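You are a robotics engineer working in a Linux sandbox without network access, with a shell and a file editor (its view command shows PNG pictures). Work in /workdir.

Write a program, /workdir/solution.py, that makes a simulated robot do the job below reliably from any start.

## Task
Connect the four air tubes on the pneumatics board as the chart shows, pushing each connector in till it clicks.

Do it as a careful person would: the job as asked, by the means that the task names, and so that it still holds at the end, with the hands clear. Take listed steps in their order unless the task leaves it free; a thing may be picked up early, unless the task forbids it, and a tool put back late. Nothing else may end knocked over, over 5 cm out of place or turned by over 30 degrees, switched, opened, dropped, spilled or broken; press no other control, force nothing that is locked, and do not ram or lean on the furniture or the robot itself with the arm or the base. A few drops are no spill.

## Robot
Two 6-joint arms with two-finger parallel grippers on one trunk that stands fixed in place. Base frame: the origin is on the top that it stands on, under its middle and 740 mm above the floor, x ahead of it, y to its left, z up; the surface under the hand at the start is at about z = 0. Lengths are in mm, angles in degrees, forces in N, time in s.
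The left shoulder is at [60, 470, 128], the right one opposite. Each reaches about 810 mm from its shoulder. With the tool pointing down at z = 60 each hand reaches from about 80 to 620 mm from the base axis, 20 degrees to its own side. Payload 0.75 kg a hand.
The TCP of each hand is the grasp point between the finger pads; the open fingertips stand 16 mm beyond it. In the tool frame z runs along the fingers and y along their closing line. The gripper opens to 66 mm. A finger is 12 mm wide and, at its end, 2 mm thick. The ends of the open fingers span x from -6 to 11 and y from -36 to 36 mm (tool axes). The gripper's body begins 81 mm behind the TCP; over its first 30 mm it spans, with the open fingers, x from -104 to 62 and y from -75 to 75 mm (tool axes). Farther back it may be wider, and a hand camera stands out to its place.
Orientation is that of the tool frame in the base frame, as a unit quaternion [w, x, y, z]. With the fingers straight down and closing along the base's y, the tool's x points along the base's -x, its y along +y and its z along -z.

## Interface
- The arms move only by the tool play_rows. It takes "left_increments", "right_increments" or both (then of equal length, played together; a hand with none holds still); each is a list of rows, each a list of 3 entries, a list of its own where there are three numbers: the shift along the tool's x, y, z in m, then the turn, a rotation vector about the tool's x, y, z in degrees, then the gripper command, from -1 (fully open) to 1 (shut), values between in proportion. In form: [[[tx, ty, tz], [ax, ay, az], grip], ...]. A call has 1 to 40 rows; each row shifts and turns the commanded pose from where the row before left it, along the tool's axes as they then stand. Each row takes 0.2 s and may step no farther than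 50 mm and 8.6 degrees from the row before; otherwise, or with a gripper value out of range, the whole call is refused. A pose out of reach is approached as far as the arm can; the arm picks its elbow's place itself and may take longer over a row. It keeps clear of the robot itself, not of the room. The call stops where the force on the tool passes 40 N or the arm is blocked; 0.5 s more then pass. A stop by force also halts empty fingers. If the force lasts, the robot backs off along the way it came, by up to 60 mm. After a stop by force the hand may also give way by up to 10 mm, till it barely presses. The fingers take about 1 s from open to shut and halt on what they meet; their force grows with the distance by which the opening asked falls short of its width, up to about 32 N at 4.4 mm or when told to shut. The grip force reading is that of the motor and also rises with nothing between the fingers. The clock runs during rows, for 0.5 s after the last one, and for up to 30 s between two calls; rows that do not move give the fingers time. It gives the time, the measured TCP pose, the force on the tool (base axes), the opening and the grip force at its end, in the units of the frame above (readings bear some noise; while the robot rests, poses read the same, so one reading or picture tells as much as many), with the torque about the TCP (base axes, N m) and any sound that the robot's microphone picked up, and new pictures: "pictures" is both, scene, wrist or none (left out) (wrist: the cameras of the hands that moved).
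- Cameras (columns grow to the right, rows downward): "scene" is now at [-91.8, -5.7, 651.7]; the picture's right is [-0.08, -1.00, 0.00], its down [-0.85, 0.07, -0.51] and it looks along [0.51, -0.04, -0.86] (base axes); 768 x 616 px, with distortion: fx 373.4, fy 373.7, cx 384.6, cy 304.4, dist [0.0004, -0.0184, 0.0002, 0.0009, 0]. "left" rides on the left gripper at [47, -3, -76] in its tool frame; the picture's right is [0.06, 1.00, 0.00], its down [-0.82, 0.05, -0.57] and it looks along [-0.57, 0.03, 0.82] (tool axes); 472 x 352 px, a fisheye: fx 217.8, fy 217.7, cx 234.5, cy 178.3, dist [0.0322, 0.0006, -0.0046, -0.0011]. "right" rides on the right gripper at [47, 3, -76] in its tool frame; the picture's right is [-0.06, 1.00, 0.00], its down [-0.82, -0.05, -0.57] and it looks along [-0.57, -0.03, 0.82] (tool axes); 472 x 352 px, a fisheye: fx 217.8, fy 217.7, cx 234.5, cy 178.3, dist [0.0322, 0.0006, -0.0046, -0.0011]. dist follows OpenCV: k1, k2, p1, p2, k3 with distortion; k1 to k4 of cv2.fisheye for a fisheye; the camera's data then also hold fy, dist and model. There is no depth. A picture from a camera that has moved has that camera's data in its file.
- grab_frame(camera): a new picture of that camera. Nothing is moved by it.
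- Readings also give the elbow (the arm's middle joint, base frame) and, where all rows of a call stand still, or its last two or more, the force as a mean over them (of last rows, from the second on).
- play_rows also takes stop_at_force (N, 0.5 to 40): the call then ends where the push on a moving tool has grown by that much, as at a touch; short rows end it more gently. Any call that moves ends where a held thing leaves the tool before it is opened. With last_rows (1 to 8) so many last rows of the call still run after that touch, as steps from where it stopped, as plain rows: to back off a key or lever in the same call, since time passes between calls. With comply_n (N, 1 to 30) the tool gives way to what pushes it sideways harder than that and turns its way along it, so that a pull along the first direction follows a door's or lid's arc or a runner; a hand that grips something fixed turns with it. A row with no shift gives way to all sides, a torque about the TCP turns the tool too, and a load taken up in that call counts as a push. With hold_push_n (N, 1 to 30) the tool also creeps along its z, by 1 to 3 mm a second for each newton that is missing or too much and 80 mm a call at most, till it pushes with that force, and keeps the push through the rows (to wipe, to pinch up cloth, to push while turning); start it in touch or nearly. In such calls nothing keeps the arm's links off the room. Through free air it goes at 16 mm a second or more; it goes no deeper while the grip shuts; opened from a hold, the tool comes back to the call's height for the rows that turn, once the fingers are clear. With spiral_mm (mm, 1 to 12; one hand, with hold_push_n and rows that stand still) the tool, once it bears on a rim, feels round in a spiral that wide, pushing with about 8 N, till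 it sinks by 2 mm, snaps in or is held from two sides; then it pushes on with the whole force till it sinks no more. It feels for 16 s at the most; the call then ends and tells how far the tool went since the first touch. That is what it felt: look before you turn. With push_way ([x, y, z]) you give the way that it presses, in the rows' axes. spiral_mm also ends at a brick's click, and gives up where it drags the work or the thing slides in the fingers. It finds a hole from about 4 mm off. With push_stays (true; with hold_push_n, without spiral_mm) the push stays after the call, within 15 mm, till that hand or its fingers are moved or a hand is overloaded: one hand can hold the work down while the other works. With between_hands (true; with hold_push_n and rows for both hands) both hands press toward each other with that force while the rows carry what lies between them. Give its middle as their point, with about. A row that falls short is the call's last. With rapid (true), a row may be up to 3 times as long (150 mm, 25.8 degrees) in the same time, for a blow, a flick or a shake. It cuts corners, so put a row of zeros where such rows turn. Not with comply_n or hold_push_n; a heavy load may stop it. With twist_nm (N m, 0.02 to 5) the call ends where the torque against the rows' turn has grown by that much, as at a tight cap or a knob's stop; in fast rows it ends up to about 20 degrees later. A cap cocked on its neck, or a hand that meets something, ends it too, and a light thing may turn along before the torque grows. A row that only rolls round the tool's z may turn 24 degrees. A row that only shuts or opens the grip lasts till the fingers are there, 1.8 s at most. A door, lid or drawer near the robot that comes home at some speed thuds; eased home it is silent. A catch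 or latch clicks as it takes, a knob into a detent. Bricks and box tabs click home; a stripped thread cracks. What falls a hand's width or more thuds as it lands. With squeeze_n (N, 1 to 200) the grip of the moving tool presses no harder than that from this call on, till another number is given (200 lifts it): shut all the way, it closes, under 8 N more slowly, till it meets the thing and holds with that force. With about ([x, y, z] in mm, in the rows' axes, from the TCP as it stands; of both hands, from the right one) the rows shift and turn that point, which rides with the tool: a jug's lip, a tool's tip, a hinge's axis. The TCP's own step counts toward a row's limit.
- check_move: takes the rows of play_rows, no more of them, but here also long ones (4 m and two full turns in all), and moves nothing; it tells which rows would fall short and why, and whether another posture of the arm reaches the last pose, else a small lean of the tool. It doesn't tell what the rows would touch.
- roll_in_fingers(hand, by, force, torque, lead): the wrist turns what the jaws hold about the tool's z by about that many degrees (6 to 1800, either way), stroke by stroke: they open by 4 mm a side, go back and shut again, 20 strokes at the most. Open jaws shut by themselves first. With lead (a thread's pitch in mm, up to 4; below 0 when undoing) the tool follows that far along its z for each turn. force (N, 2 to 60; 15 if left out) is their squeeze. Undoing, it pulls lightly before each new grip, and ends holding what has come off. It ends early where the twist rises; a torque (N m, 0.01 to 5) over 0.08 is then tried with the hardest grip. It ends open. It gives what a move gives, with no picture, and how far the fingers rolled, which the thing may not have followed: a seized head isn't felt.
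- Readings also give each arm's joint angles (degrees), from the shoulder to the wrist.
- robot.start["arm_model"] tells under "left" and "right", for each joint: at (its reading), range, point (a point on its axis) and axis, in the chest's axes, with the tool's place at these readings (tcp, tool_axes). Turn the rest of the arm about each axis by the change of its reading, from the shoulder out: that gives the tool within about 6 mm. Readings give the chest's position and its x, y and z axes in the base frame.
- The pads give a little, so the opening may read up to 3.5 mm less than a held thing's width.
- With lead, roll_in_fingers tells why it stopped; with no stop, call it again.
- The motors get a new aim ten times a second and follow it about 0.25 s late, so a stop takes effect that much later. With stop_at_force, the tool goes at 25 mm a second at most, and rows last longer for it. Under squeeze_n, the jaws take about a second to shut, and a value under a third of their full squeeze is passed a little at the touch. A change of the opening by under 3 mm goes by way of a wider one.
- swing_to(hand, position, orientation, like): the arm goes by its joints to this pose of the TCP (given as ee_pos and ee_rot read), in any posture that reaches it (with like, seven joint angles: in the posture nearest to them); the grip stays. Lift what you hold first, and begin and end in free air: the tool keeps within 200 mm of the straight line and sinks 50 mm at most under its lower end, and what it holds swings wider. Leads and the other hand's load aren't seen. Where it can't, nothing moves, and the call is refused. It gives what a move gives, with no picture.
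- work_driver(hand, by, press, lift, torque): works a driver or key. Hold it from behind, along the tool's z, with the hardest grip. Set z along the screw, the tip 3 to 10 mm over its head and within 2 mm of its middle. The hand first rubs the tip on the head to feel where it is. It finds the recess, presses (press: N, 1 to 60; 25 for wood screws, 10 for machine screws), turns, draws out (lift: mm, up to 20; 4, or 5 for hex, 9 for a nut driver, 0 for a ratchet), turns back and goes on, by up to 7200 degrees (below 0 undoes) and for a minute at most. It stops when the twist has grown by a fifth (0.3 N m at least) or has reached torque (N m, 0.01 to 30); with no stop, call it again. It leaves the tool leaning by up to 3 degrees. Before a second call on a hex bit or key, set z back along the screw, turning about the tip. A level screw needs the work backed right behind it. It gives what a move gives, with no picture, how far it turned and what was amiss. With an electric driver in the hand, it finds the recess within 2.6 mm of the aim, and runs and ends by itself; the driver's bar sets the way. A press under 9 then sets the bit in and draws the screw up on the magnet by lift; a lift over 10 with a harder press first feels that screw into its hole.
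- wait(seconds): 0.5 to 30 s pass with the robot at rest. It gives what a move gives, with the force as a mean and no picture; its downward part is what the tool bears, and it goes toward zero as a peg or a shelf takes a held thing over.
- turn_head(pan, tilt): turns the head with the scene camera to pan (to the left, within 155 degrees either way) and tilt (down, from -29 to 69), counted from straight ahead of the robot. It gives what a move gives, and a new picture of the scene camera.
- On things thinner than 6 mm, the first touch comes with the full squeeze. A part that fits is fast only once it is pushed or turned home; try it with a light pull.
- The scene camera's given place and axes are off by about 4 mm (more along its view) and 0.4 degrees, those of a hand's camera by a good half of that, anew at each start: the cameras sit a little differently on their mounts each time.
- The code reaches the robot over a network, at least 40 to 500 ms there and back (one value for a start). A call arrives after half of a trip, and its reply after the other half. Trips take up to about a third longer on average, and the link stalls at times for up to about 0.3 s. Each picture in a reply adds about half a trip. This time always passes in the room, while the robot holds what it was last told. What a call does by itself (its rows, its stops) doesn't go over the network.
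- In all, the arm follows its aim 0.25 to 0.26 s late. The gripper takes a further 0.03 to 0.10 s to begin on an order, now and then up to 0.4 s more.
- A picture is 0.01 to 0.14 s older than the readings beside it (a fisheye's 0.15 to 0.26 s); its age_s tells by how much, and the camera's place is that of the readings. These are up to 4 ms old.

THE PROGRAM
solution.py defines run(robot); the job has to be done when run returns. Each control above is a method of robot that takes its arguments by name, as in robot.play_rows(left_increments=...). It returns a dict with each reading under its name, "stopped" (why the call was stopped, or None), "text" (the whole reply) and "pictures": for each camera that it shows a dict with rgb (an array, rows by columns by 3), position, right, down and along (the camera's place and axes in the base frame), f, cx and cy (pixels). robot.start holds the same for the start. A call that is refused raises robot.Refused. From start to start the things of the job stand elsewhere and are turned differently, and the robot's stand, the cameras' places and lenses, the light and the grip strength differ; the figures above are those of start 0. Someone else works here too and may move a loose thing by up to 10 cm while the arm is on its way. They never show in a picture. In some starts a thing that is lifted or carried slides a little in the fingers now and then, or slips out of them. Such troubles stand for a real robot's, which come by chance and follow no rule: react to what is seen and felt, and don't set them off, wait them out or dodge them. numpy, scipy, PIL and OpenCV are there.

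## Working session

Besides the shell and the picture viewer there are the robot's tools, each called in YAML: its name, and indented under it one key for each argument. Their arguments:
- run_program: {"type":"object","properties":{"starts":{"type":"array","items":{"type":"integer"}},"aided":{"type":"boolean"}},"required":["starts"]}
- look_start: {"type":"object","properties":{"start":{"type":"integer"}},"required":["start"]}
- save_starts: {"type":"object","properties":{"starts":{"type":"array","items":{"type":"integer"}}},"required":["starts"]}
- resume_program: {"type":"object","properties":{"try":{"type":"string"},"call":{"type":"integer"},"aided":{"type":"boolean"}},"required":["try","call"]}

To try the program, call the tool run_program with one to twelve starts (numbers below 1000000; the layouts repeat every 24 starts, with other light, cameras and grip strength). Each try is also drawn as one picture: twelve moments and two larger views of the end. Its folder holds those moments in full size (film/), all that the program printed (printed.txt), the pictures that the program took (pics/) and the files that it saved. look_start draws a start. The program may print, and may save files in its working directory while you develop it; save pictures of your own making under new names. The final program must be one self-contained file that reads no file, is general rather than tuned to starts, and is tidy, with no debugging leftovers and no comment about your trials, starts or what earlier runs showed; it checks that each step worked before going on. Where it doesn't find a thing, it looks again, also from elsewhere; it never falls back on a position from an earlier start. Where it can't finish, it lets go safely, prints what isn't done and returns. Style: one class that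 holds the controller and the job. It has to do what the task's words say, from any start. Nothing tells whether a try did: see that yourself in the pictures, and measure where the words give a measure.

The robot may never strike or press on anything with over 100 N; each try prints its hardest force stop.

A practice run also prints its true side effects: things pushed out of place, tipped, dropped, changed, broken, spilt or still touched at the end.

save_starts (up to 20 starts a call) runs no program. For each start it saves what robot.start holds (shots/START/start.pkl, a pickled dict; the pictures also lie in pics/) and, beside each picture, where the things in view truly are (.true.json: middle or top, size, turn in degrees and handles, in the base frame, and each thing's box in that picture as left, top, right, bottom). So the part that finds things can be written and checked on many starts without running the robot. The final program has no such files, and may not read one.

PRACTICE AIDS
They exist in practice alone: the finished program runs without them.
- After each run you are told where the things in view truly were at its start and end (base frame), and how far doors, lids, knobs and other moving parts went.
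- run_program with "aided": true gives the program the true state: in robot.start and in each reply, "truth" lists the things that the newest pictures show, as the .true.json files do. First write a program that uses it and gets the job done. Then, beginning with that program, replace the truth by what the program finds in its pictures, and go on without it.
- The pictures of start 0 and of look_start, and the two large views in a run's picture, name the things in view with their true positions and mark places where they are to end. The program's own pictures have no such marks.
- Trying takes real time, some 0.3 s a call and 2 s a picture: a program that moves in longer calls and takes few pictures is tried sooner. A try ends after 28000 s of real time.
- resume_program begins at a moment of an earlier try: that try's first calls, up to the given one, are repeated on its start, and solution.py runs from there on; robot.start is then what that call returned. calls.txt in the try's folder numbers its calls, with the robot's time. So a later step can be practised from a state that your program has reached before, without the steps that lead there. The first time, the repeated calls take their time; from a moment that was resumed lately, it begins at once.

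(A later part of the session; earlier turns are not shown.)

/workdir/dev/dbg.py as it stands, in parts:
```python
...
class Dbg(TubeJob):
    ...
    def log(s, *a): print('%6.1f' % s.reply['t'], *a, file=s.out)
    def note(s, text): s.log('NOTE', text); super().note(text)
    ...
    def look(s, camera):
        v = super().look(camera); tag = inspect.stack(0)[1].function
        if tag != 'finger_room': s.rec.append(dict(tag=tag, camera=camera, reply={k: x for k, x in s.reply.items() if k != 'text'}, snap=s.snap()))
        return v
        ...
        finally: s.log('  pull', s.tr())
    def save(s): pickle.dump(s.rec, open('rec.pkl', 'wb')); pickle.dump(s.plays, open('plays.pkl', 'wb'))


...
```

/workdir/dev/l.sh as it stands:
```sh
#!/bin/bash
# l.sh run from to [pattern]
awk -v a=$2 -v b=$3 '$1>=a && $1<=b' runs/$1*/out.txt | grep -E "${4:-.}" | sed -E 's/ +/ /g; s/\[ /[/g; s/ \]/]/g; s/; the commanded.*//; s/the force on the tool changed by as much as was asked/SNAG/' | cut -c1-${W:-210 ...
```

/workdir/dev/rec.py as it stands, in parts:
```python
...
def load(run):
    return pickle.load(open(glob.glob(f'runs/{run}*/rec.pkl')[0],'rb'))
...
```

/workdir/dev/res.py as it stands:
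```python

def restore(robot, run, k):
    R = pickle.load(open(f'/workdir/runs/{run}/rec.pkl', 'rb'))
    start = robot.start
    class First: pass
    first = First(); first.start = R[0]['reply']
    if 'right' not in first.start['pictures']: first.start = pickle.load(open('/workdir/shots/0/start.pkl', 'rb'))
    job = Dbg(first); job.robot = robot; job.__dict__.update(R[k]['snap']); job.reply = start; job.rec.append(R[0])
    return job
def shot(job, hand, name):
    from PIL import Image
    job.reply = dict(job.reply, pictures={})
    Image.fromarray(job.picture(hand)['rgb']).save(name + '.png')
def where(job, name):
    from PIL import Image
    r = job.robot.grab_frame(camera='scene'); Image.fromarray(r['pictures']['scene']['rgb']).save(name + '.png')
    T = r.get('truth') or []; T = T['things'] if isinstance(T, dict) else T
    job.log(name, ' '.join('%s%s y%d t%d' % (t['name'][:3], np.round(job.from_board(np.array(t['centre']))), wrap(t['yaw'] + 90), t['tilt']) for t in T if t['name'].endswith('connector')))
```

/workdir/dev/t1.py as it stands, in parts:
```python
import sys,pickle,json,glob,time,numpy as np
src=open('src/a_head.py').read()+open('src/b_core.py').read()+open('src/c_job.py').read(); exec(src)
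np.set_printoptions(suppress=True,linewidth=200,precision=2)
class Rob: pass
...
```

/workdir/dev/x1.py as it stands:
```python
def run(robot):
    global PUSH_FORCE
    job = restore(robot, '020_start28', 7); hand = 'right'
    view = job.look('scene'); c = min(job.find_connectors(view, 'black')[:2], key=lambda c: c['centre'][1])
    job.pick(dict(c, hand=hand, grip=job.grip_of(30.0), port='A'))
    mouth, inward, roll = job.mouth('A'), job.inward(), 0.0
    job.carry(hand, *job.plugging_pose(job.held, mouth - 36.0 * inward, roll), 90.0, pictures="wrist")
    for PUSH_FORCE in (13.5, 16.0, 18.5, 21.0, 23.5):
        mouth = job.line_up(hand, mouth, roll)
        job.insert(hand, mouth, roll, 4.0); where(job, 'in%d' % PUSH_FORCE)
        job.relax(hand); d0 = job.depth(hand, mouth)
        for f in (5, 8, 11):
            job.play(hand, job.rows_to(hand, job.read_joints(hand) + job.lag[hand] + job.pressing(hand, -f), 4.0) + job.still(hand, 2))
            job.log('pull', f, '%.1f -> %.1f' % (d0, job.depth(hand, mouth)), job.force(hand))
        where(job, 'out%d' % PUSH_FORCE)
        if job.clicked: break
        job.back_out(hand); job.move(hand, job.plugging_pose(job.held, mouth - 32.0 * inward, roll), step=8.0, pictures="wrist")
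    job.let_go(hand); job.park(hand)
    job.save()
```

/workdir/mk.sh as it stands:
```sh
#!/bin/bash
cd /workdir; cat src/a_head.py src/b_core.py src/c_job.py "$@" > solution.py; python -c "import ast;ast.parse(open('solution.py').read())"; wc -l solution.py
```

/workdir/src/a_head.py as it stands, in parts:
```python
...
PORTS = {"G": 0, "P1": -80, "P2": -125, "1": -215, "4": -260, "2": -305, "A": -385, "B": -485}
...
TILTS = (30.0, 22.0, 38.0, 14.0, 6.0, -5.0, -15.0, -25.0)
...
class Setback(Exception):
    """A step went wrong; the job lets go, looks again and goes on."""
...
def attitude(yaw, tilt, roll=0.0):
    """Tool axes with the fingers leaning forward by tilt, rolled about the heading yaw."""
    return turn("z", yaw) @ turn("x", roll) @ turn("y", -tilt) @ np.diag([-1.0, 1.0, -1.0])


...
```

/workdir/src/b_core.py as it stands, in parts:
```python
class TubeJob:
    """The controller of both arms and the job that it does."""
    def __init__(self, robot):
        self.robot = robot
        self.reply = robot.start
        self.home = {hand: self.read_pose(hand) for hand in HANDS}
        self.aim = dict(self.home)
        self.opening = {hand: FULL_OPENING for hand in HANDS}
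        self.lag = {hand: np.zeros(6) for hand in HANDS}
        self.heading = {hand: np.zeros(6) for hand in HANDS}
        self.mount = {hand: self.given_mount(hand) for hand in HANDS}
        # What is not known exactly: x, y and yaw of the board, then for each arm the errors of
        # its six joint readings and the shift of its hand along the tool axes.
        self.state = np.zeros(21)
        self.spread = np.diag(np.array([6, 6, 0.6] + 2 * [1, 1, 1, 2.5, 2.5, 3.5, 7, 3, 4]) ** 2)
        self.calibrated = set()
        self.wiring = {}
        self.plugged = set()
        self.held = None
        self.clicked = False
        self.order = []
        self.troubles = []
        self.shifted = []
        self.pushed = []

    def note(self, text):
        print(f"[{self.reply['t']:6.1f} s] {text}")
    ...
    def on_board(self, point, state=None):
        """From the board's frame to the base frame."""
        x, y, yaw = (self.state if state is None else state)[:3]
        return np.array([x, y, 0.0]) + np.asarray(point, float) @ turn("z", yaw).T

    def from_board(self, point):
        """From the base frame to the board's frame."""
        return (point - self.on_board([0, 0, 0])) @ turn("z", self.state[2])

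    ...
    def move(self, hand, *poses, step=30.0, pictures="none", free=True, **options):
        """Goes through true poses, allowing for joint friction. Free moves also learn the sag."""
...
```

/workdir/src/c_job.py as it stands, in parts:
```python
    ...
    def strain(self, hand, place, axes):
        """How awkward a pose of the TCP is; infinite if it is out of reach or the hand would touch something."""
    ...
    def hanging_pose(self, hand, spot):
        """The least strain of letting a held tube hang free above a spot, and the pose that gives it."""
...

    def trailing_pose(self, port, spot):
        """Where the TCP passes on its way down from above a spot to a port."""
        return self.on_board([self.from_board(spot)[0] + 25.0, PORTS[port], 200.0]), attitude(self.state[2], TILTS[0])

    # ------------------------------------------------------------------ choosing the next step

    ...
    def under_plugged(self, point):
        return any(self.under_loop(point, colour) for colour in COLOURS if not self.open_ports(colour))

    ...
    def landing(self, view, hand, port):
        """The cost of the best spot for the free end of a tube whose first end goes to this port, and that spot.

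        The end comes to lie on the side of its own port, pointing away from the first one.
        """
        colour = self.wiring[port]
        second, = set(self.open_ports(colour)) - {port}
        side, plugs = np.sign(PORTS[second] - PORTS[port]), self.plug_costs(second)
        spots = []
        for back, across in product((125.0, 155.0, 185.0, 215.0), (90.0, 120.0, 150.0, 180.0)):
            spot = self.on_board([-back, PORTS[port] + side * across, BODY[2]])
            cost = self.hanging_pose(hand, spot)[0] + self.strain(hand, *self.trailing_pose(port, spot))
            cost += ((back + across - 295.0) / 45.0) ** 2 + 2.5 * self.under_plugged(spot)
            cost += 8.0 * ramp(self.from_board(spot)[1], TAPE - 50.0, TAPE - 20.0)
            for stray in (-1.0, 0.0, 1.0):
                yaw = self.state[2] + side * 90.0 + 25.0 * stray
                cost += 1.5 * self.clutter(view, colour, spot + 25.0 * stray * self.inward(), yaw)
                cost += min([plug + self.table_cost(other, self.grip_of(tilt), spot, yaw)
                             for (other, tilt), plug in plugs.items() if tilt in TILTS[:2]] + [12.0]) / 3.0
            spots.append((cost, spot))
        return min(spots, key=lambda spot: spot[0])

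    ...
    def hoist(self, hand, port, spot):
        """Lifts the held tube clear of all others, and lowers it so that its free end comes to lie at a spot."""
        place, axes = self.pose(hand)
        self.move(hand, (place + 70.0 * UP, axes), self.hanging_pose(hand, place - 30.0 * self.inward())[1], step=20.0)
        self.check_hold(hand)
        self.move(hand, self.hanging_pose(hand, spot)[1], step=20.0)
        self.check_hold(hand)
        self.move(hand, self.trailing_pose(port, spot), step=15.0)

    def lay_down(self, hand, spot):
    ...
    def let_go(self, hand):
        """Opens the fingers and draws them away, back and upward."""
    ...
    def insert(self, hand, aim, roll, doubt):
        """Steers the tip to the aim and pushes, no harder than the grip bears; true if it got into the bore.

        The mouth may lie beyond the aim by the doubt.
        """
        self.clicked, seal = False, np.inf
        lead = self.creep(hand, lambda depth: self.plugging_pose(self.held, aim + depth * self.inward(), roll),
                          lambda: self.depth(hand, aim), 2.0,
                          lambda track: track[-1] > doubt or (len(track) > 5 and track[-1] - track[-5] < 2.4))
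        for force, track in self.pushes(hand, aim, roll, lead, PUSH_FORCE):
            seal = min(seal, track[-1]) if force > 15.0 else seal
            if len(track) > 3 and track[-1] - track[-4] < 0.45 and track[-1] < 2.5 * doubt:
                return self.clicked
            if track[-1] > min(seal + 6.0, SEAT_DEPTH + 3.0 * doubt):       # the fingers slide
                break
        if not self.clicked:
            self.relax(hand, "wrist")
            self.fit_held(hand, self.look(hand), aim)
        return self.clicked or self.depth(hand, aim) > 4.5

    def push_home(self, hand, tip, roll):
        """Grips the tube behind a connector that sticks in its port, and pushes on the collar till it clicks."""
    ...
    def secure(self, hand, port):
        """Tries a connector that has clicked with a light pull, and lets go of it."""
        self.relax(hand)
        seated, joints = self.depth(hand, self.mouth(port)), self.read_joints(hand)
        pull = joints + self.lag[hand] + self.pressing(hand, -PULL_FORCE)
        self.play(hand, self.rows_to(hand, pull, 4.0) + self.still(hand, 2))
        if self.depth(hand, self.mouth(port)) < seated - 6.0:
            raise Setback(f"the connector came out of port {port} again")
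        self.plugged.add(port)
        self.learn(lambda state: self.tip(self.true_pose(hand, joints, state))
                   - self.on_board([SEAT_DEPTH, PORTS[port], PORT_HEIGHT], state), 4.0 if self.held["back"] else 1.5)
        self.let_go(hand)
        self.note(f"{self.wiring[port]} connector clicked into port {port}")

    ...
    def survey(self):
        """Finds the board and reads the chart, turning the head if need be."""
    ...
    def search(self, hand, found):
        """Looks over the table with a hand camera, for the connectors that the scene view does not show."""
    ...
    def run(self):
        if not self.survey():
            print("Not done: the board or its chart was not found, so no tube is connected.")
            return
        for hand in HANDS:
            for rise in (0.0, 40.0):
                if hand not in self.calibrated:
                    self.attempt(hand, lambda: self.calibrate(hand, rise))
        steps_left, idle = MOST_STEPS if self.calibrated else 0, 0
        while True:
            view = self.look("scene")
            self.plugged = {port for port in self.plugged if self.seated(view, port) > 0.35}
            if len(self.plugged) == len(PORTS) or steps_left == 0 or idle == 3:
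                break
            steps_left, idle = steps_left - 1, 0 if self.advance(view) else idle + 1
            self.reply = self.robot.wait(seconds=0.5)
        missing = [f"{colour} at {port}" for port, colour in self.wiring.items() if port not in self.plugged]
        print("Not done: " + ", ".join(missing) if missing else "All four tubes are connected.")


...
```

resume_program:
  try: "020_start28"
  call: 8
  aided: true

```text
start 28: the program ran to its end; ended at 85 s after 47 calls; force stops 0; side effects: none; picture: runs/024_start28/film.png
truly, at the start (base frame, mm): yellow air tube middle [144.0, -118.0, 3.0]; yellow connector middle [240.0, -72.0, 7.0], turned -79.0 degrees; yellow connector middle [250.0, -125.0, 7.0], turned -79.0 degrees; blue air tube middle [173.0, 78.0, 4.0]; blue connector middle [277.0, 93.0, 7.0], turned -97.0 degrees; blue connector middle [274.0, 38.0, 6.0], turned -100.0 degrees; black air tube middle [193.0, -263.0, 3.0]; black connector middle [277.0, -199.0, 7.0], turned -67.0 degrees; black connector middle [298.0, -248.0, 7.0], turned -67.0 degrees; red air tube middle [232.0, 26.0, 3.0]; red connector middle [337.0, 32.0, 7.0], turned -103.0 degrees; red connector middle [330.0, -22.0, 7.0], turned -101.0 degrees; valve terminal leaflet middle [536.0, 570.0, 133.0], turned -90.0 degrees; exhaust silencer middle [370.0, 334.0, 32.0], turned -90.0 degrees; solenoid coil middle [291.0, 352.0, 14.0], turned -90.0 degrees; exhaust silencer middle [370.0, 282.0, 32.0], turned -90.0 degrees
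truly, at the end (base frame, mm): yellow air tube middle [144.0, -118.0, 3.0]; yellow connector middle [240.0, -72.0, 7.0], turned -79.0 degrees; yellow connector middle [250.0, -125.0, 7.0], turned -79.0 degrees; blue air tube middle [173.0, 78.0, 4.0]; blue connector middle [277.0, 93.0, 7.0], turned -97.0 degrees; blue connector middle [274.0, 38.0, 6.0], turned -100.0 degrees; black air tube middle [237.0, -286.0, 14.0]; black connector middle [277.0, -195.0, 6.0], turned -58.0 degrees; black connector middle [364.0, -280.0, 42.0], turned -90.0 degrees; red air tube middle [232.0, 26.0, 3.0]; red connector middle [337.0, 32.0, 7.0], turned -103.0 degrees; red connector middle [330.0, -22.0, 7.0], turned -101.0 degrees; valve terminal leaflet middle [536.0, 570.0, 133.0], turned -90.0 degrees; exhaust silencer middle [370.0, 334.0, 32.0], turned -90.0 degrees; exhaust silencer middle [370.0, 282.0, 32.0], turned -90.0 degrees; solenoid coil middle [291.0, 352.0, 14.0], turned -90.0 degrees
```

```bash
cd /workdir && sed -E 's/ +/ /g; s/yel\[[^]]*\] y-?[0-9]+ t[0-9]+//g; s/(blu|red)\[[^]]*\] y-?[0-9]+ t[0-9]+//g' runs/024_start28/out.txt | cut -c1-260; cat runs/024_start28/printed.txt
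```

```text
 31.9 #3 again2 [ 292.7 -250.9 5.8] [ 2.4 -0. -2.7] yaw 23->22 p1 sc 0.89 cov 0.00 TRUE[1.6 1.3 1.2] y23 t90
 41.0 touch [ 1. -0.8 -0.4] 7 F11
 41.0 #4 again1 [ 291.6 -250.7 6. ] [-0.8 0.3 0. ] yaw 22->22 p1 sc 0.81 cov 0.00 TRUE[2.8 1.2 1. ] y23 t90
 45.1 crowding 0.000
 49.7 #6 ring [ 0. 0. -0.8] tip-ring [-36.5 0.7 1.6]
 49.7 #6 held [ 2.2 0. 13. ] -> [ 2.5 -0.2 13.1] tilt 28->26 sc 0.76 w 11.5 t91 TRUE[ 2.8 -0.7 0.2] y0 t88
 51.8 #7 ring [-0. 0.2 0.5] tip-ring [-15.3 0.2 0.1]
 70.5 heard snap
 70.5 insert roll 0.0 True True -6.5(8) -4.2(5) -3.8(8)[0.5,0.2] -3.7(12) -0.8(6) 0.4(9) 2.4(11)[0.1,-0.5] 2.8(12) 3.4(13) 3.6(11) 4.9(13)[0.1,-1.1] 4.9(13) 5.3(14) 5.3(15) 5.4(19)[0.0,-1.1] 7.6(15)
 70.5 in13     bla[ -95. -300. 6.] y32 t90 bla[ -8. -385. 42.] y0 t90  
 73.8 pull 5 8.0 -> 8.1 [ 4.5 -0.4 -0.6]
 75.1 pull 8 8.0 -> 8.1 [ 7.9 -0.2 -2.4]
 76.4 pull 11 8.0 -> 7.9 [ 9.3 -1.1 -0.7]
 76.4 out13     bla[ -95. -300. 6.] y32 t90 bla[ -8. -385. 42.] y0 t90  
```

```bash
cd /workdir && sed -i 's/(13.5, 16.0, 18.5, 21.0, 23.5)/(6.0, 8.5, 11.0, 11.0)/' dev/x1.py && ./mk.sh dev/dbg.py dev/res.py dev/x1.py
```

```text
1506 solution.py
```

resume_program:
  try: "020_start28"
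  call: 8
  aided: true

```text
start 28: the program ran to its end; ended at 153 s after 106 calls; force stops 0; side effects: none; picture: runs/025_start28/film.png
truly, at the start (base frame, mm): yellow air tube middle [144.0, -118.0, 3.0]; yellow connector middle [240.0, -72.0, 7.0], turned -79.0 degrees; yellow connector middle [250.0, -125.0, 7.0], turned -79.0 degrees; blue air tube middle [173.0, 78.0, 4.0]; blue connector middle [277.0, 93.0, 7.0], turned -97.0 degrees; blue connector middle [274.0, 38.0, 6.0], turned -100.0 degrees; black air tube middle [193.0, -263.0, 3.0]; black connector middle [277.0, -199.0, 7.0], turned -67.0 degrees; black connector middle [298.0, -248.0, 7.0], turned -67.0 degrees; red air tube middle [232.0, 26.0, 3.0]; red connector middle [337.0, 32.0, 7.0], turned -103.0 degrees; red connector middle [330.0, -22.0, 7.0], turned -101.0 degrees; valve terminal leaflet middle [536.0, 570.0, 133.0], turned -90.0 degrees; exhaust silencer middle [370.0, 334.0, 32.0], turned -90.0 degrees; solenoid coil middle [291.0, 352.0, 14.0], turned -90.0 degrees; exhaust silencer middle [370.0, 282.0, 32.0], turned -90.0 degrees
truly, at the end (base frame, mm): yellow air tube middle [144.0, -118.0, 3.0]; yellow connector middle [240.0, -72.0, 7.0], turned -79.0 degrees; yellow connector middle [250.0, -125.0, 7.0], turned -79.0 degrees; blue air tube middle [173.0, 78.0, 4.0]; blue connector middle [277.0, 93.0, 7.0], turned -97.0 degrees; blue connector middle [274.0, 38.0, 6.0], turned -100.0 degrees; black air tube middle [208.0, -283.0, 3.0]; black connector middle [279.0, -197.0, 7.0], turned -59.0 degrees; black connector middle [323.0, -284.0, 7.0], turned -75.0 degrees; red air tube middle [232.0, 26.0, 3.0]; red connector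 middle [337.0, 32.0, 7.0], turned -103.0 degrees; red connector middle [330.0, -22.0, 7.0], turned -101.0 degrees; valve terminal leaflet middle [536.0, 570.0, 133.0], turned -90.0 degrees; exhaust silencer middle [370.0, 334.0, 32.0], turned -90.0 degrees; exhaust silencer middle [370.0, 282.0, 32.0], turned -90.0 degrees; solenoid coil middle [291.0, 352.0, 14.0], turned -90.0 degrees
```

```bash
cd /workdir && sed -E 's/ +/ /g; s/yel\[[^]]*\] y-?[0-9]+ t[0-9]+//g; s/(blu|red)\[[^]]*\] y-?[0-9]+ t[0-9]+//g' runs/025_start28/out.txt | grep -E "insert|pull|in[0-9]|out[0-9]|heard" | cut -c1-260; cat runs/025_start28/printed.txt
```

```text
 31.8 #3 again2 [ 293.6 -251. 5.1] [ 2.1 -0. -2.4] yaw 23->22 p1 sc 0.89 cov 0.00 TRUE[0.7 1.5 1.9] y23 t90
 40.5 #4 again1 [ 291.9 -250.7 6. ] [-0.4 0.8 0. ] yaw 22->23 p1 sc 0.80 cov 0.00 TRUE[2.4 1.1 1. ] y23 t90
 64.0 insert roll 0.0 False False -6.9(7) -4.3(6) -4.0(9)[0.2,-1.2] -4.1(9) -4.0(10) -3.9(10) -3.9(10)[0.2,-1.0] -3.9(11) -4.2(7)
 64.0 in6     bla[ -95. -301. 6.] y26 t90 bla[ -21. -384. 40.] y-2 t86  
 67.5 pull 5 -4.2 -> -7.1 [ 4.8 2.4 -1.3]
 69.0 pull 8 -4.2 -> -11.5 [ 4.7 3.4 -0.8]
 70.7 pull 11 -4.2 -> -20.0 [2.2 2.1 0.1]
 70.7 out6     bla[ -94. -302. 6.] y28 t90 bla[ -36. -376. 35.] y-2 t85  
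 87.8 insert roll 0.0 False False -5.5(7) -4.1(7) -4.0(8)[0.1,-0.7] -3.9(10) -3.9(12) -3.9(12) -3.8(10)[0.1,-0.8] -3.8(14) -3.8(6)
 87.8 in8     bla[ -95. -301. 6.] y29 t90 bla[ -21. -384. 41.] y-1 t84  
 91.3 pull 5 -3.8 -> -6.8 [ 3. 1.6 -1.7]
 92.9 pull 8 -3.8 -> -12.2 [3.5 1.7 2. ]
 94.6 pull 11 -3.8 -> -19.3 [2.8 2.4 1.6]
 94.6 out8     bla[ -94. -301. 6.] y30 t90 bla[ -36. -374. 37.] y-1 t83  
 112.2 insert roll 0.0 False False -6.5(7) -4.7(7) -4.1(6)[0.1,-0.3] -4.1(9) -3.9(12) -3.9(12) -3.9(12)[0.4,-0.7] -3.9(7) -3.9(11) -3.8(12)
 112.2 in11     bla[ -95. -300. 6.] y30 t90 bla[ -20. -384. 41.] y-3 t84  
 115.6 pull 5 -4.1 -> -6.7 [ 2.3 -0.5 0.8]
 117.1 pull 8 -4.1 -> -11.0 [ 4.3 2.5 -0.8]
 118.9 pull 11 -4.1 -> -18.3 [2.9 2.4 0.6]
 118.9 out11     bla[ -94. -301. 6.] y31 t90 bla[ -35. -372. 37.] y-1 t82  
 136.3 insert roll 0.0 False False -6.2(7) -4.4(7) -3.8(9)[0.6,-0.6] -3.7(9) -3.7(11) -3.5(15) -3.5(15)[0.8,-1.4] -3.5(10) -3.4(15) -3.4(15)
 136.3 in11     bla[ -94. -300. 6.] y31 t90 bla[ -21. -384. 40.] y-2 t83  
 139.7 pull 5 -3.6 -> -5.6 [2.6 2.3 0. ]
 141.2 pull 8 -3.6 -> -10.8 [ 3.7 3. -0.2]
 143.0 pull 11 -3.6 -> -19.0 [4.2 2.7 1.1]
 143.0 out11     bla[ -94. -301. 6.] y31 t90 bla[ -36. -374. 36.] y-2 t82  
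```

```bash
cd /workdir && python - <<'E'
import glob,re,collections
seqs=collections.Counter(); dt=[]
for d in sorted(glob.glob('runs/0[12][90]_*')):
    try: L=open(d+'/out.txt').read().split('\n')
    except: continue
    if d[5:8] not in('019','020'): continue
    cur=''
    for l in L:
        if 'PLAN' in l:
            if cur: seqs[cur]+=1
            cur=''
        m=re.search(r'insert roll \S+ (True|False) (True|False)',l)
        if m: cur+={'FalseFalse':'r','TrueFalse':'i','TrueTrue':'C'}[m[1]+m[2]]
        m=re.search(r'home (True|False)',l)
        if m: cur+='H' if m[1]=='True' else 'x'
        m=re.search(r'held .* t(\d+) TRUE\[\s*(\S+)\s+(\S+)\s+(\S+)\s*\] y\S+ t(\d+)',l)
        if m: dt.append((int(m[5])-int(m[1]),float(m[4].strip(']'))))
    if cur: seqs[cur]+=1
print(seqs.most_common())
import numpy as np
dt=np.array(dt); print(np.percentile(dt,[5,25,50,75,95],axis=0).T)
E
```

```text
[('C', 92), ('iH', 3), ('r', 3), ('rC', 3), ('rrriH', 1), ('riH', 1), ('rixH', 1), ('riHxxx', 1)]
[[-7.85  -3.    -1.     0.     2.   ]
 [-2.6   -1.    -0.1    0.5    1.485]]
```

```bash
cd /workdir && sed -i 's/(6.0, 8.5, 11.0, 11.0)/(6.0, 8.5, 11.0)/; s/job.insert(hand, mouth, roll, 4.0)/job.insert(hand, mouth + 2.0 * UP, roll, 4.0)/' dev/x1.py && ./mk.sh dev/dbg.py dev/res.py dev/x1.py
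```

```text
1506 solution.py
```

resume_program:
  try: "020_start28"
  call: 8
  aided: true

```text
start 28: the program ran to its end; ended at 148 s after 106 calls; force stops 0; side effects: none; picture: runs/026_start28/film.png
truly, at the start (base frame, mm): yellow air tube middle [144.0, -118.0, 3.0]; yellow connector middle [240.0, -72.0, 7.0], turned -79.0 degrees; yellow connector middle [250.0, -125.0, 7.0], turned -79.0 degrees; blue air tube middle [173.0, 78.0, 4.0]; blue connector middle [277.0, 93.0, 7.0], turned -97.0 degrees; blue connector middle [274.0, 38.0, 6.0], turned -100.0 degrees; black air tube middle [193.0, -263.0, 3.0]; black connector middle [277.0, -199.0, 7.0], turned -67.0 degrees; black connector middle [298.0, -248.0, 7.0], turned -67.0 degrees; red air tube middle [232.0, 26.0, 3.0]; red connector middle [337.0, 32.0, 7.0], turned -103.0 degrees; red connector middle [330.0, -22.0, 7.0], turned -101.0 degrees; valve terminal leaflet middle [536.0, 570.0, 133.0], turned -90.0 degrees; exhaust silencer middle [370.0, 334.0, 32.0], turned -90.0 degrees; solenoid coil middle [291.0, 352.0, 14.0], turned -90.0 degrees; exhaust silencer middle [370.0, 282.0, 32.0], turned -90.0 degrees
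truly, at the end (base frame, mm): yellow air tube middle [144.0, -118.0, 3.0]; yellow connector middle [240.0, -72.0, 7.0], turned -79.0 degrees; yellow connector middle [250.0, -125.0, 7.0], turned -79.0 degrees; blue air tube middle [173.0, 78.0, 4.0]; blue connector middle [277.0, 93.0, 7.0], turned -97.0 degrees; blue connector middle [274.0, 38.0, 6.0], turned -100.0 degrees; black air tube middle [238.0, -286.0, 15.0]; black connector middle [278.0, -193.0, 6.0], turned -56.0 degrees; black connector middle [364.0, -280.0, 42.0], turned -91.0 degrees; red air tube middle [232.0, 26.0, 3.0]; red connector middle [337.0, 32.0, 7.0], turned -103.0 degrees; red connector middle [330.0, -22.0, 7.0], turned -101.0 degrees; valve terminal leaflet middle [536.0, 570.0, 133.0], turned -90.0 degrees; exhaust silencer middle [370.0, 334.0, 32.0], turned -90.0 degrees; exhaust silencer middle [370.0, 282.0, 32.0], turned -90.0 degrees; solenoid coil middle [291.0, 352.0, 14.0], turned -90.0 degrees
```

```bash
cd /workdir && sed -E 's/ +/ /g; s/yel\[[^]]*\] y-?[0-9]+ t[0-9]+//g; s/(blu|red)\[[^]]*\] y-?[0-9]+ t[0-9]+//g; s/bla\[ ?-9[^]]*\] y-?[0-9]+ t[0-9]+//' runs/026_start28/out.txt | grep -E " insert|pull| in[0-9]|out[0-9]|heard" | cut -c1-260; cat runs/026_start28/printed.txt
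```

```text
 69.2 insert roll 0.0 True False -5.5(6) -3.8(5) -2.8(6)[-0.5,-0.3] -1.9(7) -1.3(9) 0.4(10) 1.7(11)[0.2,-0.4] 2.7(12) 3.1(12) 3.8(16) 4.7(15)[0.3,-0.6] 4.7(15) 5.0(14) 5.0(8)
 69.2 in6      bla[ -11. -385. 43.] y0 t87  
 72.4 pull 5 5.0 -> 5.0 [ 3.7 -1.2 0.6]
 73.8 pull 8 5.0 -> 4.9 [ 5.8 0.6 -1.1]
 75.0 pull 11 5.0 -> 4.2 [8.8 0.1 0.2]
 75.0 out6      bla[ -12. -385. 43.] y0 t87  
 101.3 insert roll 0.0 True False -6.9(6) -4.1(1) -3.4(7)[-0.3,0.6] -2.3(7) -1.1(9) -0.8(10) -0.2(12)[0.1,-0.2] 2.2(10) 2.6(12) 3.3(13) 3.8(16)[0.2,-0.6] 4.2(16) 4.2(16) 4.7(15) 5.0(17)[0.1,-0.7] 4.9(4)
 101.3 in8      bla[ -11. -385. 43.] y0 t87  
 104.9 pull 5 4.9 -> 4.9 [ 9.3 3.8 -1.2]
 106.2 pull 8 4.9 -> 4.6 [ 8.7 0.2 -0.5]
 107.6 pull 11 4.9 -> 4.0 [9. 1.8 1.8]
 107.6 out8      bla[ -12. -385. 43.] y-1 t87  
 133.5 heard snap
 133.5 insert roll 0.0 True True -5.8(6) -4.8(8) -3.6(6)[0.3,0.1] -2.6(7) -1.8(8) -0.3(10) 1.9(9)[0.2,-0.0] 2.5(13) 3.2(14) 3.6(13) 4.4(9)[0.1,-1.8] 4.4(9) 4.5(13) 4.8(18) 6.5(17)[0.1,-1.6] 8.4(16)
 133.5 in11      bla[ -8. -385. 42.] y0 t88  
 136.7 pull 5 8.9 -> 8.9 [ 5.5 1.5 -0.7]
 138.1 pull 8 8.9 -> 8.9 [ 8.9 -0.3 0.4]
 139.4 pull 11 8.9 -> 8.4 [10.4 -0.9 -2.5]
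 139.4 out11      bla[ -8. -385. 42.] y0 t89  
```

```bash
cd /workdir && python - <<'E'
p='src/c_job.py'; s=open(p).read()
def rep(a,b,cnt=1):
    global s
    assert s.count(a)>=1, a
    s=s.replace(a,b,cnt)
rep('''        if not self.clicked:
            self.let_go(hand)
            raise Setback("the connector is in its port but did not click")
''','''        if not self.clicked:
            self.silent.append(self.held["port"])
            if self.silent.count(self.held["port"]) < 3:
                self.let_go(hand)
                raise Setback("the connector is in its port but did not click")
''')
rep('''        self.note(f"{self.wiring[port]} connector clicked into port {port}")''',
'''        self.note(f"{self.wiring[port]} connector {'clicked' if self.clicked else 'is pushed'} into port {port}")''')
rep('''        missing = [f"{colour} at {port}" for port, colour in self.wiring.items() if port not in self.plugged]
''','''        missing = [f"{colour} at {port}" + " (no click was heard)" * (port in self.plugged)
                   for port, colour in self.wiring.items() if port not in self.plugged or self.silent.count(port) > 2]
''')
open(p,'w').write(s)
p='src/b_core.py'; s=open(p).read()
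rep("        self.pushed = []\n","        self.pushed = []\n        self.silent = []\n")
open(p,'w').write(s)
p='dev/dbg.py'; s=open(p).read()
rep("    def save(s):","""    def hoist(s, hand, port, spot):
        s.lastspot = spot; super().hoist(hand, port, spot)
    def take(s, step, view, found):
        if getattr(s, 'lastspot', None) is not None:
            s.log('  landed', step['colour'], step['centre'][:2] - s.lastspot[:2], 'yaw %d' % step['yaw'], 'aim', np.round(s.from_board(s.lastspot)[:2])); s.lastspot = None
        super().take(step, view, found)
    def save(s):""")
open(p,'w').write(s)
E
./mk.sh dev/dbg.py; cat > dev/t13.py <<'E'
import sys; sys.path.insert(0,'dev')
from t1 import *
for s in (0,3,4,10,21,22):
    r=Rob(); r.start=pickle.load(open(f'shots/{s}/start.pkl','rb')); j=TubeJob(r); j.survey(); j.calibrated={'left','right'}
    v=j.look('scene'); t0=time.time(); o=''
    for port in PORTS:
        c,spot=j.landing(v,'left' if port=='G' else 'right',port); o+=' %s %.1f%s'%(port,c,np.round(j.from_board(spot)[:2]).astype(int))
    print(s,o,'%.1fs'%(time.time()-t0))
E
python dev/t13.py
```

```text
1479 solution.py
0  G 2.2[-185 -120] P1 7.3[-185   10] P2 5.9[-185 -215] 1 2.6[-215 -125] 4 2.2[-125 -440] 2 2.1[-125 -485] A inf[-125 -295] B inf[-125 -395] 1.9s
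3  G 4.8[-185 -120] P1 5.5[-215   10] P2 2.4[-125 -305] 1 1.8[-215 -125] 4 1.5[-125 -440] 2 1.4[-125 -485] A 2.5[-125 -205] B 1.3[-185 -395] 1.8s
4  G 2.2[-155 -150] P1 8.8[-185   40] P2 6.3[-125 -275] 1 2.6[-215 -125] 4 2.6[-125 -440] 2 3.8[-125 -485] A inf[-125 -295] B inf[-125 -395] 1.9s
10  G 6.0[-215  -90] P1 4.8[-185   10] P2 3.8[-125 -275] 1 1.8[-215 -125] 4 1.5[-125 -440] 2 1.6[-155 -455] A 1.7[-125 -205] B 1.5[-155 -335] 1.8s
21  G 4.6[-185  -90] P1 5.8[-185   10] P2 6.8[-155 -245] 1 1.7[-215 -125] 4 1.9[-125 -440] 2 2.3[-125 -485] A inf[-125 -295] B 3.4[-125 -335] 1.9s
22  G 2.5[-215  -90] P1 8.2[-155   40] P2 6.4[-155 -215] 1 2.4[-155  -65] 4 2.7[-125 -440] 2 4.1[-125 -485] A inf[-125 -295] B inf[-125 -395] 1.8s
```

```bash
cd /workdir && python - <<'E'
p='src/c_job.py'; s=open(p).read()
def rep(a,b,cnt=1):
    global s
    assert s.count(a)>=1, a
    s=s.replace(a,b,cnt)
a=s.index('    def trailing_pose'); b=s.index('    # ------------------------------------------------------------------ choosing')
s=s[:a]+s[b:]
rep('''            cost = self.hanging_pose(hand, spot)[0] + self.strain(hand, *self.trailing_pose(port, spot))
            cost += ((back + across - 295.0) / 45.0) ** 2 + 2.5 * self.under_plugged(spot)
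            cost += 8.0 *''','''            cost = self.hanging_pose(hand, spot)[0] + ((back + across - 295.0) / 45.0) ** 2
            cost += 2.5 * self.under_plugged(spot) + 8.0 *''')
rep('''        self.move(hand, self.trailing_pose(port, spot), step=15.0)
''','''        halfway = self.on_board([self.from_board(spot)[0] + 25.0, PORTS[port], 200.0])
        self.move(hand, (halfway, attitude(self.state[2], TILTS[0])), step=15.0)
''')
open(p,'w').write(s)
E
./mk.sh dev/dbg.py; python dev/t13.py | head -3
```

```text
1475 solution.py
0  G 2.2[-185 -120] P1 6.2[-185   10] P2 5.6[-185 -215] 1 2.5[-215 -125] 4 2.1[-125 -440] 2 1.8[-125 -485] A 1.9[-125 -235] B 5.7[-125 -365] 1.8s
3  G 4.6[-185 -120] P1 5.1[-215   10] P2 2.1[-125 -305] 1 1.8[-215 -125] 4 1.4[-125 -440] 2 1.3[-125 -485] A 2.4[-125 -205] B 1.3[-185 -395] 1.8s
4  G 2.1[-155 -150] P1 7.8[-185   40] P2 5.9[-125 -275] 1 2.5[-215 -125] 4 2.5[-125 -440] 2 2.7[-125 -485] A 2.1[-155 -265] B 6.1[-125 -305] 1.7s
```

run_program:
  starts: [48,52,58,66]
  aided: true

```text
start 48: the program ran to its end; ended at 717 s after 516 calls; force stops 0; side effects: none; picture: runs/027_start48/film.png
truly, at the start (base frame, mm): yellow air tube middle [196.0, -210.0, 3.0]; yellow connector middle [296.0, -172.0, 7.0], turned -84.0 degrees; yellow connector middle [302.0, -226.0, 7.0], turned -85.0 degrees; blue air tube middle [252.0, 51.0, 3.0]; blue connector middle [349.0, 95.0, 7.0], turned -80.0 degrees; blue connector middle [358.0, 42.0, 7.0], turned -80.0 degrees; black air tube middle [294.0, -242.0, 3.0]; black connector middle [371.0, -168.0, 7.0], turned -61.0 degrees; black connector middle [397.0, -216.0, 7.0], turned -61.0 degrees; red air tube middle [242.0, -85.0, 3.0]; red connector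 middle [327.0, -21.0, 7.0], turned -68.0 degrees; red connector middle [348.0, -71.0, 7.0], turned -68.0 degrees; exhaust silencer middle [420.0, 334.0, 32.0], turned -90.0 degrees; valve terminal leaflet middle [587.0, 570.0, 133.0], turned -90.0 degrees; solenoid coil middle [341.0, 352.0, 14.0], turned -90.0 degrees; exhaust silencer middle [420.0, 282.0, 32.0], turned -90.0 degrees
truly, at the end (base frame, mm): yellow air tube middle [315.0, 65.0, 22.0]; yellow connector middle [415.0, 105.0, 42.0], turned -90.0 degrees; yellow connector middle [414.0, 25.0, 42.0], turned -90.0 degrees; blue air tube middle [315.0, -67.0, 22.0]; blue connector middle [414.0, -20.0, 42.0], turned -91.0 degrees; blue connector middle [415.0, -110.0, 42.0], turned -90.0 degrees; black air tube middle [316.0, -216.0, 22.0]; black connector middle [415.0, -155.0, 42.0], turned -90.0 degrees; black connector middle [414.0, -280.0, 42.0], turned -91.0 degrees; red air tube middle [322.0, -289.0, 24.0]; red connector middle [415.0, -200.0, 42.0], turned -90.0 degrees; red connector middle [414.0, -380.0, 42.0], turned -91.0 degrees; exhaust silencer middle [420.0, 334.0, 32.0], turned -90.0 degrees; valve terminal leaflet middle [587.0, 570.0, 133.0], turned -90.0 degrees; solenoid coil middle [341.0, 352.0, 14.0], turned -90.0 degrees; exhaust silencer middle [420.0, 282.0, 32.0], turned -90.0 degrees
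[  63.4 s] blue connector laid down at a better place
[ 104.7 s] blue connector laid down at a better place
[ 155.8 s] yellow connector laid down at a better place
[ 232.9 s] yellow connector clicked into port G
[ 298.8 s] yellow connector clicked into port P1
[ 378.3 s] black connector clicked into port 4
[ 462.8 s] black connector clicked into port A
[ 531.2 s] red connector clicked into port 2
[ 583.0 s] red connector clicked into port B
[ 652.0 s] blue connector clicked into port 1
[ 712.0 s] blue connector clicked into port P2
All four tubes are connected.

start 52: the program ran to its end; ended at 831 s after 556 calls; force stops 0; side effects: none; picture: runs/027_start52/film.png
truly, at the start (base frame, mm): yellow air tube middle [144.0, -118.0, 3.0]; yellow connector middle [240.0, -72.0, 7.0], turned -79.0 degrees; yellow connector middle [250.0, -125.0, 7.0], turned -79.0 degrees; blue air tube middle [173.0, 78.0, 4.0]; blue connector middle [277.0, 93.0, 7.0], turned -97.0 degrees; blue connector middle [274.0, 38.0, 6.0], turned -100.0 degrees; black air tube middle [193.0, -263.0, 3.0]; black connector middle [277.0, -199.0, 7.0], turned -67.0 degrees; black connector middle [298.0, -248.0, 7.0], turned -67.0 degrees; red air tube middle [232.0, 26.0, 3.0]; red connector middle [337.0, 32.0, 7.0], turned -103.0 degrees; red connector middle [330.0, -22.0, 7.0], turned -101.0 degrees; exhaust silencer middle [370.0, 334.0, 32.0], turned -90.0 degrees; solenoid coil middle [291.0, 352.0, 14.0], turned -90.0 degrees; seal plate middle [170.0, 446.0, 12.0], turned -90.0 degrees; seal plate middle [170.0, 508.0, 12.0], turned -90.0 degrees
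truly, at the end (base frame, mm): yellow air tube middle [264.0, 66.0, 23.0]; yellow connector middle [364.0, 105.0, 42.0], turned -90.0 degrees; yellow connector middle [364.0, 25.0, 42.0], turned -90.0 degrees; blue air tube middle [264.0, -67.0, 23.0]; blue connector middle [362.0, -20.0, 42.0], turned -90.0 degrees; blue connector middle [365.0, -110.0, 42.0], turned -90.0 degrees; black air tube middle [279.0, -217.0, 24.0]; black connector middle [364.0, -280.0, 42.0], turned -90.0 degrees; black connector middle [365.0, -155.0, 42.0], turned -90.0 degrees; red air tube middle [277.0, -294.0, 30.0]; red connector middle [364.0, -380.0, 42.0], turned 83.0 degrees; red connector middle [365.0, -200.0, 42.0], turned -89.0 degrees; exhaust silencer middle [370.0, 334.0, 32.0], turned -90.0 degrees; solenoid coil middle [291.0, 352.0, 14.0], turned -90.0 degrees; seal plate middle [170.0, 446.0, 12.0], turned -90.0 degrees; seal plate middle [170.0, 508.0, 12.0], turned -90.0 degrees
[  95.1 s] black connector clicked into port A
[ 157.8 s] black connector clicked into port 4
[ 236.7 s] red connector clicked into port 2
[ 316.4 s] red connector clicked into port B
[ 358.1 s] blue connector laid down at a better place
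[ 410.2 s] blue connector laid down at a better place
[ 452.4 s] yellow connector laid down at a better place
[ 538.6 s] yellow connector clicked into port G
[ 605.8 s] yellow connector clicked into port P1
[ 682.6 s] blue connector clicked into port 1
[ 746.5 s] the port is not seen
[ 825.5 s] blue connector clicked into port P2
All four tubes are connected.

start 58: the program ran to its end; ended at 945 s after 544 calls; force stops 0; side effects: none; picture: runs/027_start58/film.png
truly, at the start (base frame, mm): yellow air tube middle [270.0, -290.0, 3.0]; yellow connector middle [362.0, -235.0, 7.0], turned -74.0 degrees; yellow connector middle [377.0, -287.0, 7.0], turned -74.0 degrees; blue air tube middle [154.0, -92.0, 3.0]; blue connector middle [254.0, -55.0, 7.0], turned -85.0 degrees; blue connector middle [259.0, -109.0, 7.0], turned -85.0 degrees; black air tube middle [308.0, -497.0, 3.0]; black connector middle [374.0, -413.0, 7.0], turned -53.0 degrees; black connector middle [407.0, -456.0, 7.0], turned -53.0 degrees; red air tube middle [285.0, -22.0, 3.0]; red connector middle [389.0, -42.0, 7.0], turned -116.0 degrees; red connector middle [366.0, -91.0, 7.0], turned -116.0 degrees; valve terminal leaflet middle [586.0, 520.0, 133.0], turned -90.0 degrees; exhaust silencer middle [420.0, 284.0, 32.0], turned -90.0 degrees; solenoid coil middle [341.0, 302.0, 14.0], turned -90.0 degrees; seal plate middle [220.0, 458.0, 12.0], turned -90.0 degrees
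truly, at the end (base frame, mm): yellow air tube middle [323.0, 13.0, 22.0]; yellow connector middle [413.0, -25.0, 42.0], turned -90.0 degrees; yellow connector middle [414.0, 55.0, 42.0], turned -90.0 degrees; blue air tube middle [315.0, -116.0, 21.0]; blue connector middle [415.0, -70.0, 42.0], turned -90.0 degrees; blue connector middle [414.0, -160.0, 42.0], turned -89.0 degrees; black air tube middle [322.0, -272.0, 31.0]; black connector middle [415.0, -330.0, 42.0], turned -91.0 degrees; black connector middle [415.0, -205.0, 42.0], turned -89.0 degrees; red air tube middle [333.0, -343.0, 30.0]; red connector middle [415.0, -430.0, 42.0], turned -88.0 degrees; red connector middle [414.0, -250.0, 42.0], turned -90.0 degrees; valve terminal leaflet middle [586.0, 520.0, 133.0], turned -90.0 degrees; exhaust silencer middle [420.0, 284.0, 32.0], turned -90.0 degrees; solenoid coil middle [341.0, 302.0, 14.0], turned -90.0 degrees; seal plate middle [220.0, 458.0, 12.0], turned -90.0 degrees
[  82.9 s] red connector laid down at a better place
[ 135.3 s] red connector laid down at a better place
[ 189.0 s] red connector laid down at a better place
[ 241.4 s] red connector laid down at a better place
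[ 330.4 s] yellow connector clicked into port P1
[ 431.8 s] yellow connector clicked into port G
[ 515.5 s] black connector clicked into port 4
[ 585.4 s] black connector clicked into port A
[ 671.2 s] red connector clicked into port 2
[ 698.7 s] the right arm stopped: stopped in row 7 (right hand): the held thing left the tool; the commanded pose is now the measured one
[ 775.7 s] red connector clicked into port B
[ 862.8 s] blue connector clicked into port 1
[ 939.1 s] blue connector clicked into port P2
All four tubes are connected.

start 66: the program ran to its end; ended at 856 s after 610 calls; force stops 0; side effects: none; picture: runs/027_start66/film.png
truly, at the start (base frame, mm): yellow air tube middle [282.0, -160.0, 8.0]; yellow connector middle [383.0, -132.0, 7.0], turned -87.0 degrees; yellow connector middle [385.0, -186.0, 7.0], turned -87.0 degrees; blue air tube middle [204.0, -3.0, 3.0]; blue connector middle [276.0, 75.0, 7.0], turned -57.0 degrees; blue connector middle [305.0, 30.0, 7.0], turned -57.0 degrees; black air tube middle [187.0, -179.0, 3.0]; black connector middle [291.0, -202.0, 7.0], turned -117.0 degrees; black connector middle [266.0, -250.0, 7.0], turned -117.0 degrees; red air tube middle [191.0, -95.0, 3.0]; red connector middle [297.0, -89.0, 7.0], turned -101.0 degrees; red connector middle [287.0, -142.0, 7.0], turned -101.0 degrees; exhaust silencer middle [420.0, 334.0, 32.0], turned -90.0 degrees; valve terminal leaflet middle [587.0, 570.0, 133.0], turned -90.0 degrees; solenoid coil middle [341.0, 352.0, 14.0], turned -90.0 degrees; exhaust silencer middle [420.0, 282.0, 32.0], turned -90.0 degrees
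truly, at the end (base frame, mm): yellow air tube middle [315.0, 67.0, 24.0]; yellow connector middle [415.0, 105.0, 42.0], turned -90.0 degrees; yellow connector middle [415.0, 25.0, 42.0], turned -91.0 degrees; blue air tube middle [314.0, -66.0, 22.0]; blue connector middle [415.0, -20.0, 42.0], turned -91.0 degrees; blue connector middle [413.0, -110.0, 42.0], turned -90.0 degrees; black air tube middle [330.0, -218.0, 23.0]; black connector middle [414.0, -280.0, 42.0], turned -90.0 degrees; black connector middle [415.0, -155.0, 42.0], turned -90.0 degrees; red air tube middle [322.0, -288.0, 24.0]; red connector middle [414.0, -200.0, 42.0], turned -90.0 degrees; red connector middle [415.0, -380.0, 42.0], turned -91.0 degrees; exhaust silencer middle [420.0, 334.0, 32.0], turned -90.0 degrees; valve terminal leaflet middle [587.0, 570.0, 133.0], turned -90.0 degrees; solenoid coil middle [341.0, 352.0, 14.0], turned -90.0 degrees; exhaust silencer middle [420.0, 282.0, 32.0], turned -90.0 degrees
[  62.8 s] blue connector laid down at a better place
[ 104.4 s] blue connector laid down at a better place
[ 142.6 s] blue connector laid down at a better place
[ 186.0 s] yellow connector laid down at a better place
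[ 258.9 s] yellow connector clicked into port G
[ 433.7 s] yellow connector clicked into port P1
[ 468.4 s] red connector laid down at a better place
[ 535.2 s] black connector clicked into port A
[ 593.4 s] black connector clicked into port 4
[ 664.6 s] red connector clicked into port 2
[ 720.5 s] red connector clicked into port B
[ 788.1 s] blue connector clicked into port 1
[ 851.3 s] blue connector clicked into port P2
All four tubes are connected.
```

```bash
cd /workdir; W=330 dev/l.sh 027_start52 684 840; echo; grep -h landed runs/027*/out.txt | sed -E 's/ +/ /g'
```

```text
 687.2 #74 PLAN blue [134.9 -27.7] yaw 105 sc 0.97 clut 0.06 cost 1.2 P2 right 30.0 blu 
 687.2 landed blue [-20.8 -7.] yaw 105 aim [-215. -125.]
 695.6 #76 again2 [132.1 -17.2 5.6] [1.6 -2. 2.1] yaw 107->106 p0 sc 0.86 cov 0.01 TRUE[-2.9 -2.6 0.4] y107 t90
 702.9 touch [0.2 0.1 0.2] 6 F10
 702.9 #77 again1 [132.9 -18.3 6.7] [0.4 0.6 0.] yaw 106->105 p0 sc 0.68 cov 0.03 TRUE[-3.8 -1.6 -0.7] y107 t90
 706.9 crowding 0.014
 715.9 #79 ring [0. 0.2 0.8] tip-ring [-34.6 -1.3 -1.7]
 715.9 #79 held [2. -0. 13.2] -> [3.3 0. 13.9] tilt 29->26 sc 0.61 w 10.7 t92 TRUE[0.6 0.8 -0.1] y-12 t119
 717.9 #80 ring [0. 0. 0.2] tip-ring [-16.3 -0.6 0.4]
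 737.4 insert roll 0.0 False False -6.5(4) -5.1(5)[-0.1,-0.4] -2.7(5) -0.9(6) -0.9(6) -0.8(4)[2.9,0.6] -0.8(4) -0.8(4) -0.2(8) 4.0(10)[1.5,2.9] 9.6(10) 9.9(15) 10.0(18) 10.0(21)[0.0,0.8]
 744.6 #82 ring [-0. -0.5 -3.8] tip-ring [-32.6 1.9 -1.6]
 744.6 #82 held [3.3 0. 13.9] -> [3.9 -0. 14.2] tilt 26->23 sc 0.67 w 10.7 t93 TRUE[1.2 1.5 0.7] y-11 t118
 746.5 NOTE the port is not seen
 748.5 spot [305.6 -36.5 6.5]
 757.3 touch [-0.1 2.7 6.3] 6 F5
 767.2 #84 PLAN blue [311.6 -35.3] yaw 18 sc 0.98 clut 0.19 cost 1.5 P2 right 30.0 blu 
 775.1 #86 again2 [311. -31.4 5.9] [1.2 0.8 -1.6] yaw 18->18 p1 sc 0.93 cov 0.01 TRUE[-0.8 2.1 0.1] y19 t90
 782.0 touch [-0.7 1.1 -0.2] 6 F9
 782.0 #87 again1 [311.7 -31. 6.2] [1.2 0.5 0.] yaw 18->17 p1 sc 0.81 cov 0.04 TRUE[-1.5 1.8 -0.2] y19 t90
 785.7 crowding 0.041
 792.1 #89 ring [0. 0. 0.5] tip-ring [-37.5 3.8 1.1]
 792.1 #89 held [-0.1 -0. 14.4] -> [0. 0.1 14.6] tilt 28->29 sc 0.75 w 10.7 t89 TRUE[-0.2 1. 0.7] y0 t89
 794.2 #90 ring [0. 0.5 1.] tip-ring [-10.8 -2.2 -0.3]
 814.3 heard snap
 814.3 insert roll 0.0 True True -6.1(1)[2.3,0.6] -4.1(4) -2.7(4) -2.2(6) -0.8(6)[0.7,-0.0] -0.7(6) 0.1(6) 0.5(7) 0.9(7)[0.4,-1.2] 0.9(7) 2.8(8) 3.1(10) 6.3(11)[0.1,-0.7] 6.8(13) 7.9(14) 9.0(17) 12.4(21)[0.0,0.0]
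 825.5 NOTE blue connector clicked into port P2
 825.5 pull 13.1(1)[0.7,0.2] 10.5(-7)

 237.2 landed yellow [ 4. -16.1] yaw -63 aim [-154. -121.]
 382.0 landed black [11.2 59.6] yaw -46 aim [-123. -440.]
 534.9 landed red [10.5 43.2] yaw -51 aim [-124. -485.]
 656.1 landed blue [-24.1 -9.2] yaw 104 aim [-215. -125.]
 99.0 landed black [ 14.5 -31.4] yaw 108 aim [-154. -266.]
 241.0 landed red [ 25.9 117.9] yaw -45 aim [-125. -485.]
 543.3 landed yellow [-27.2 13.3] yaw -75 aim [-154. -148.]
 687.2 landed blue [-20.8 -7. ] yaw 105 aim [-215. -125.]
 335.5 landed yellow [ -0.1 -24.9] yaw 114 aim [-155. 40.]
 519.8 landed black [-7.2 58. ] yaw -87 aim [-125. -440.]
 675.5 landed red [-23. 102.2] yaw -88 aim [-125. -485.]
 867.6 landed blue [-17.2 -4.9] yaw 101 aim [-215. -125.]
 263.1 landed yellow [30.5 -0.6] yaw -57 aim [-153. -120.]
 538.5 landed black [ 18.7 -20. ] yaw 119 aim [-185. -265.]
 668.3 landed red [ 2. 37.7] yaw -56 aim [-125. -485.]
 792.3 landed blue [-10.5 7.1] yaw 98 aim [-215. -125.]
```

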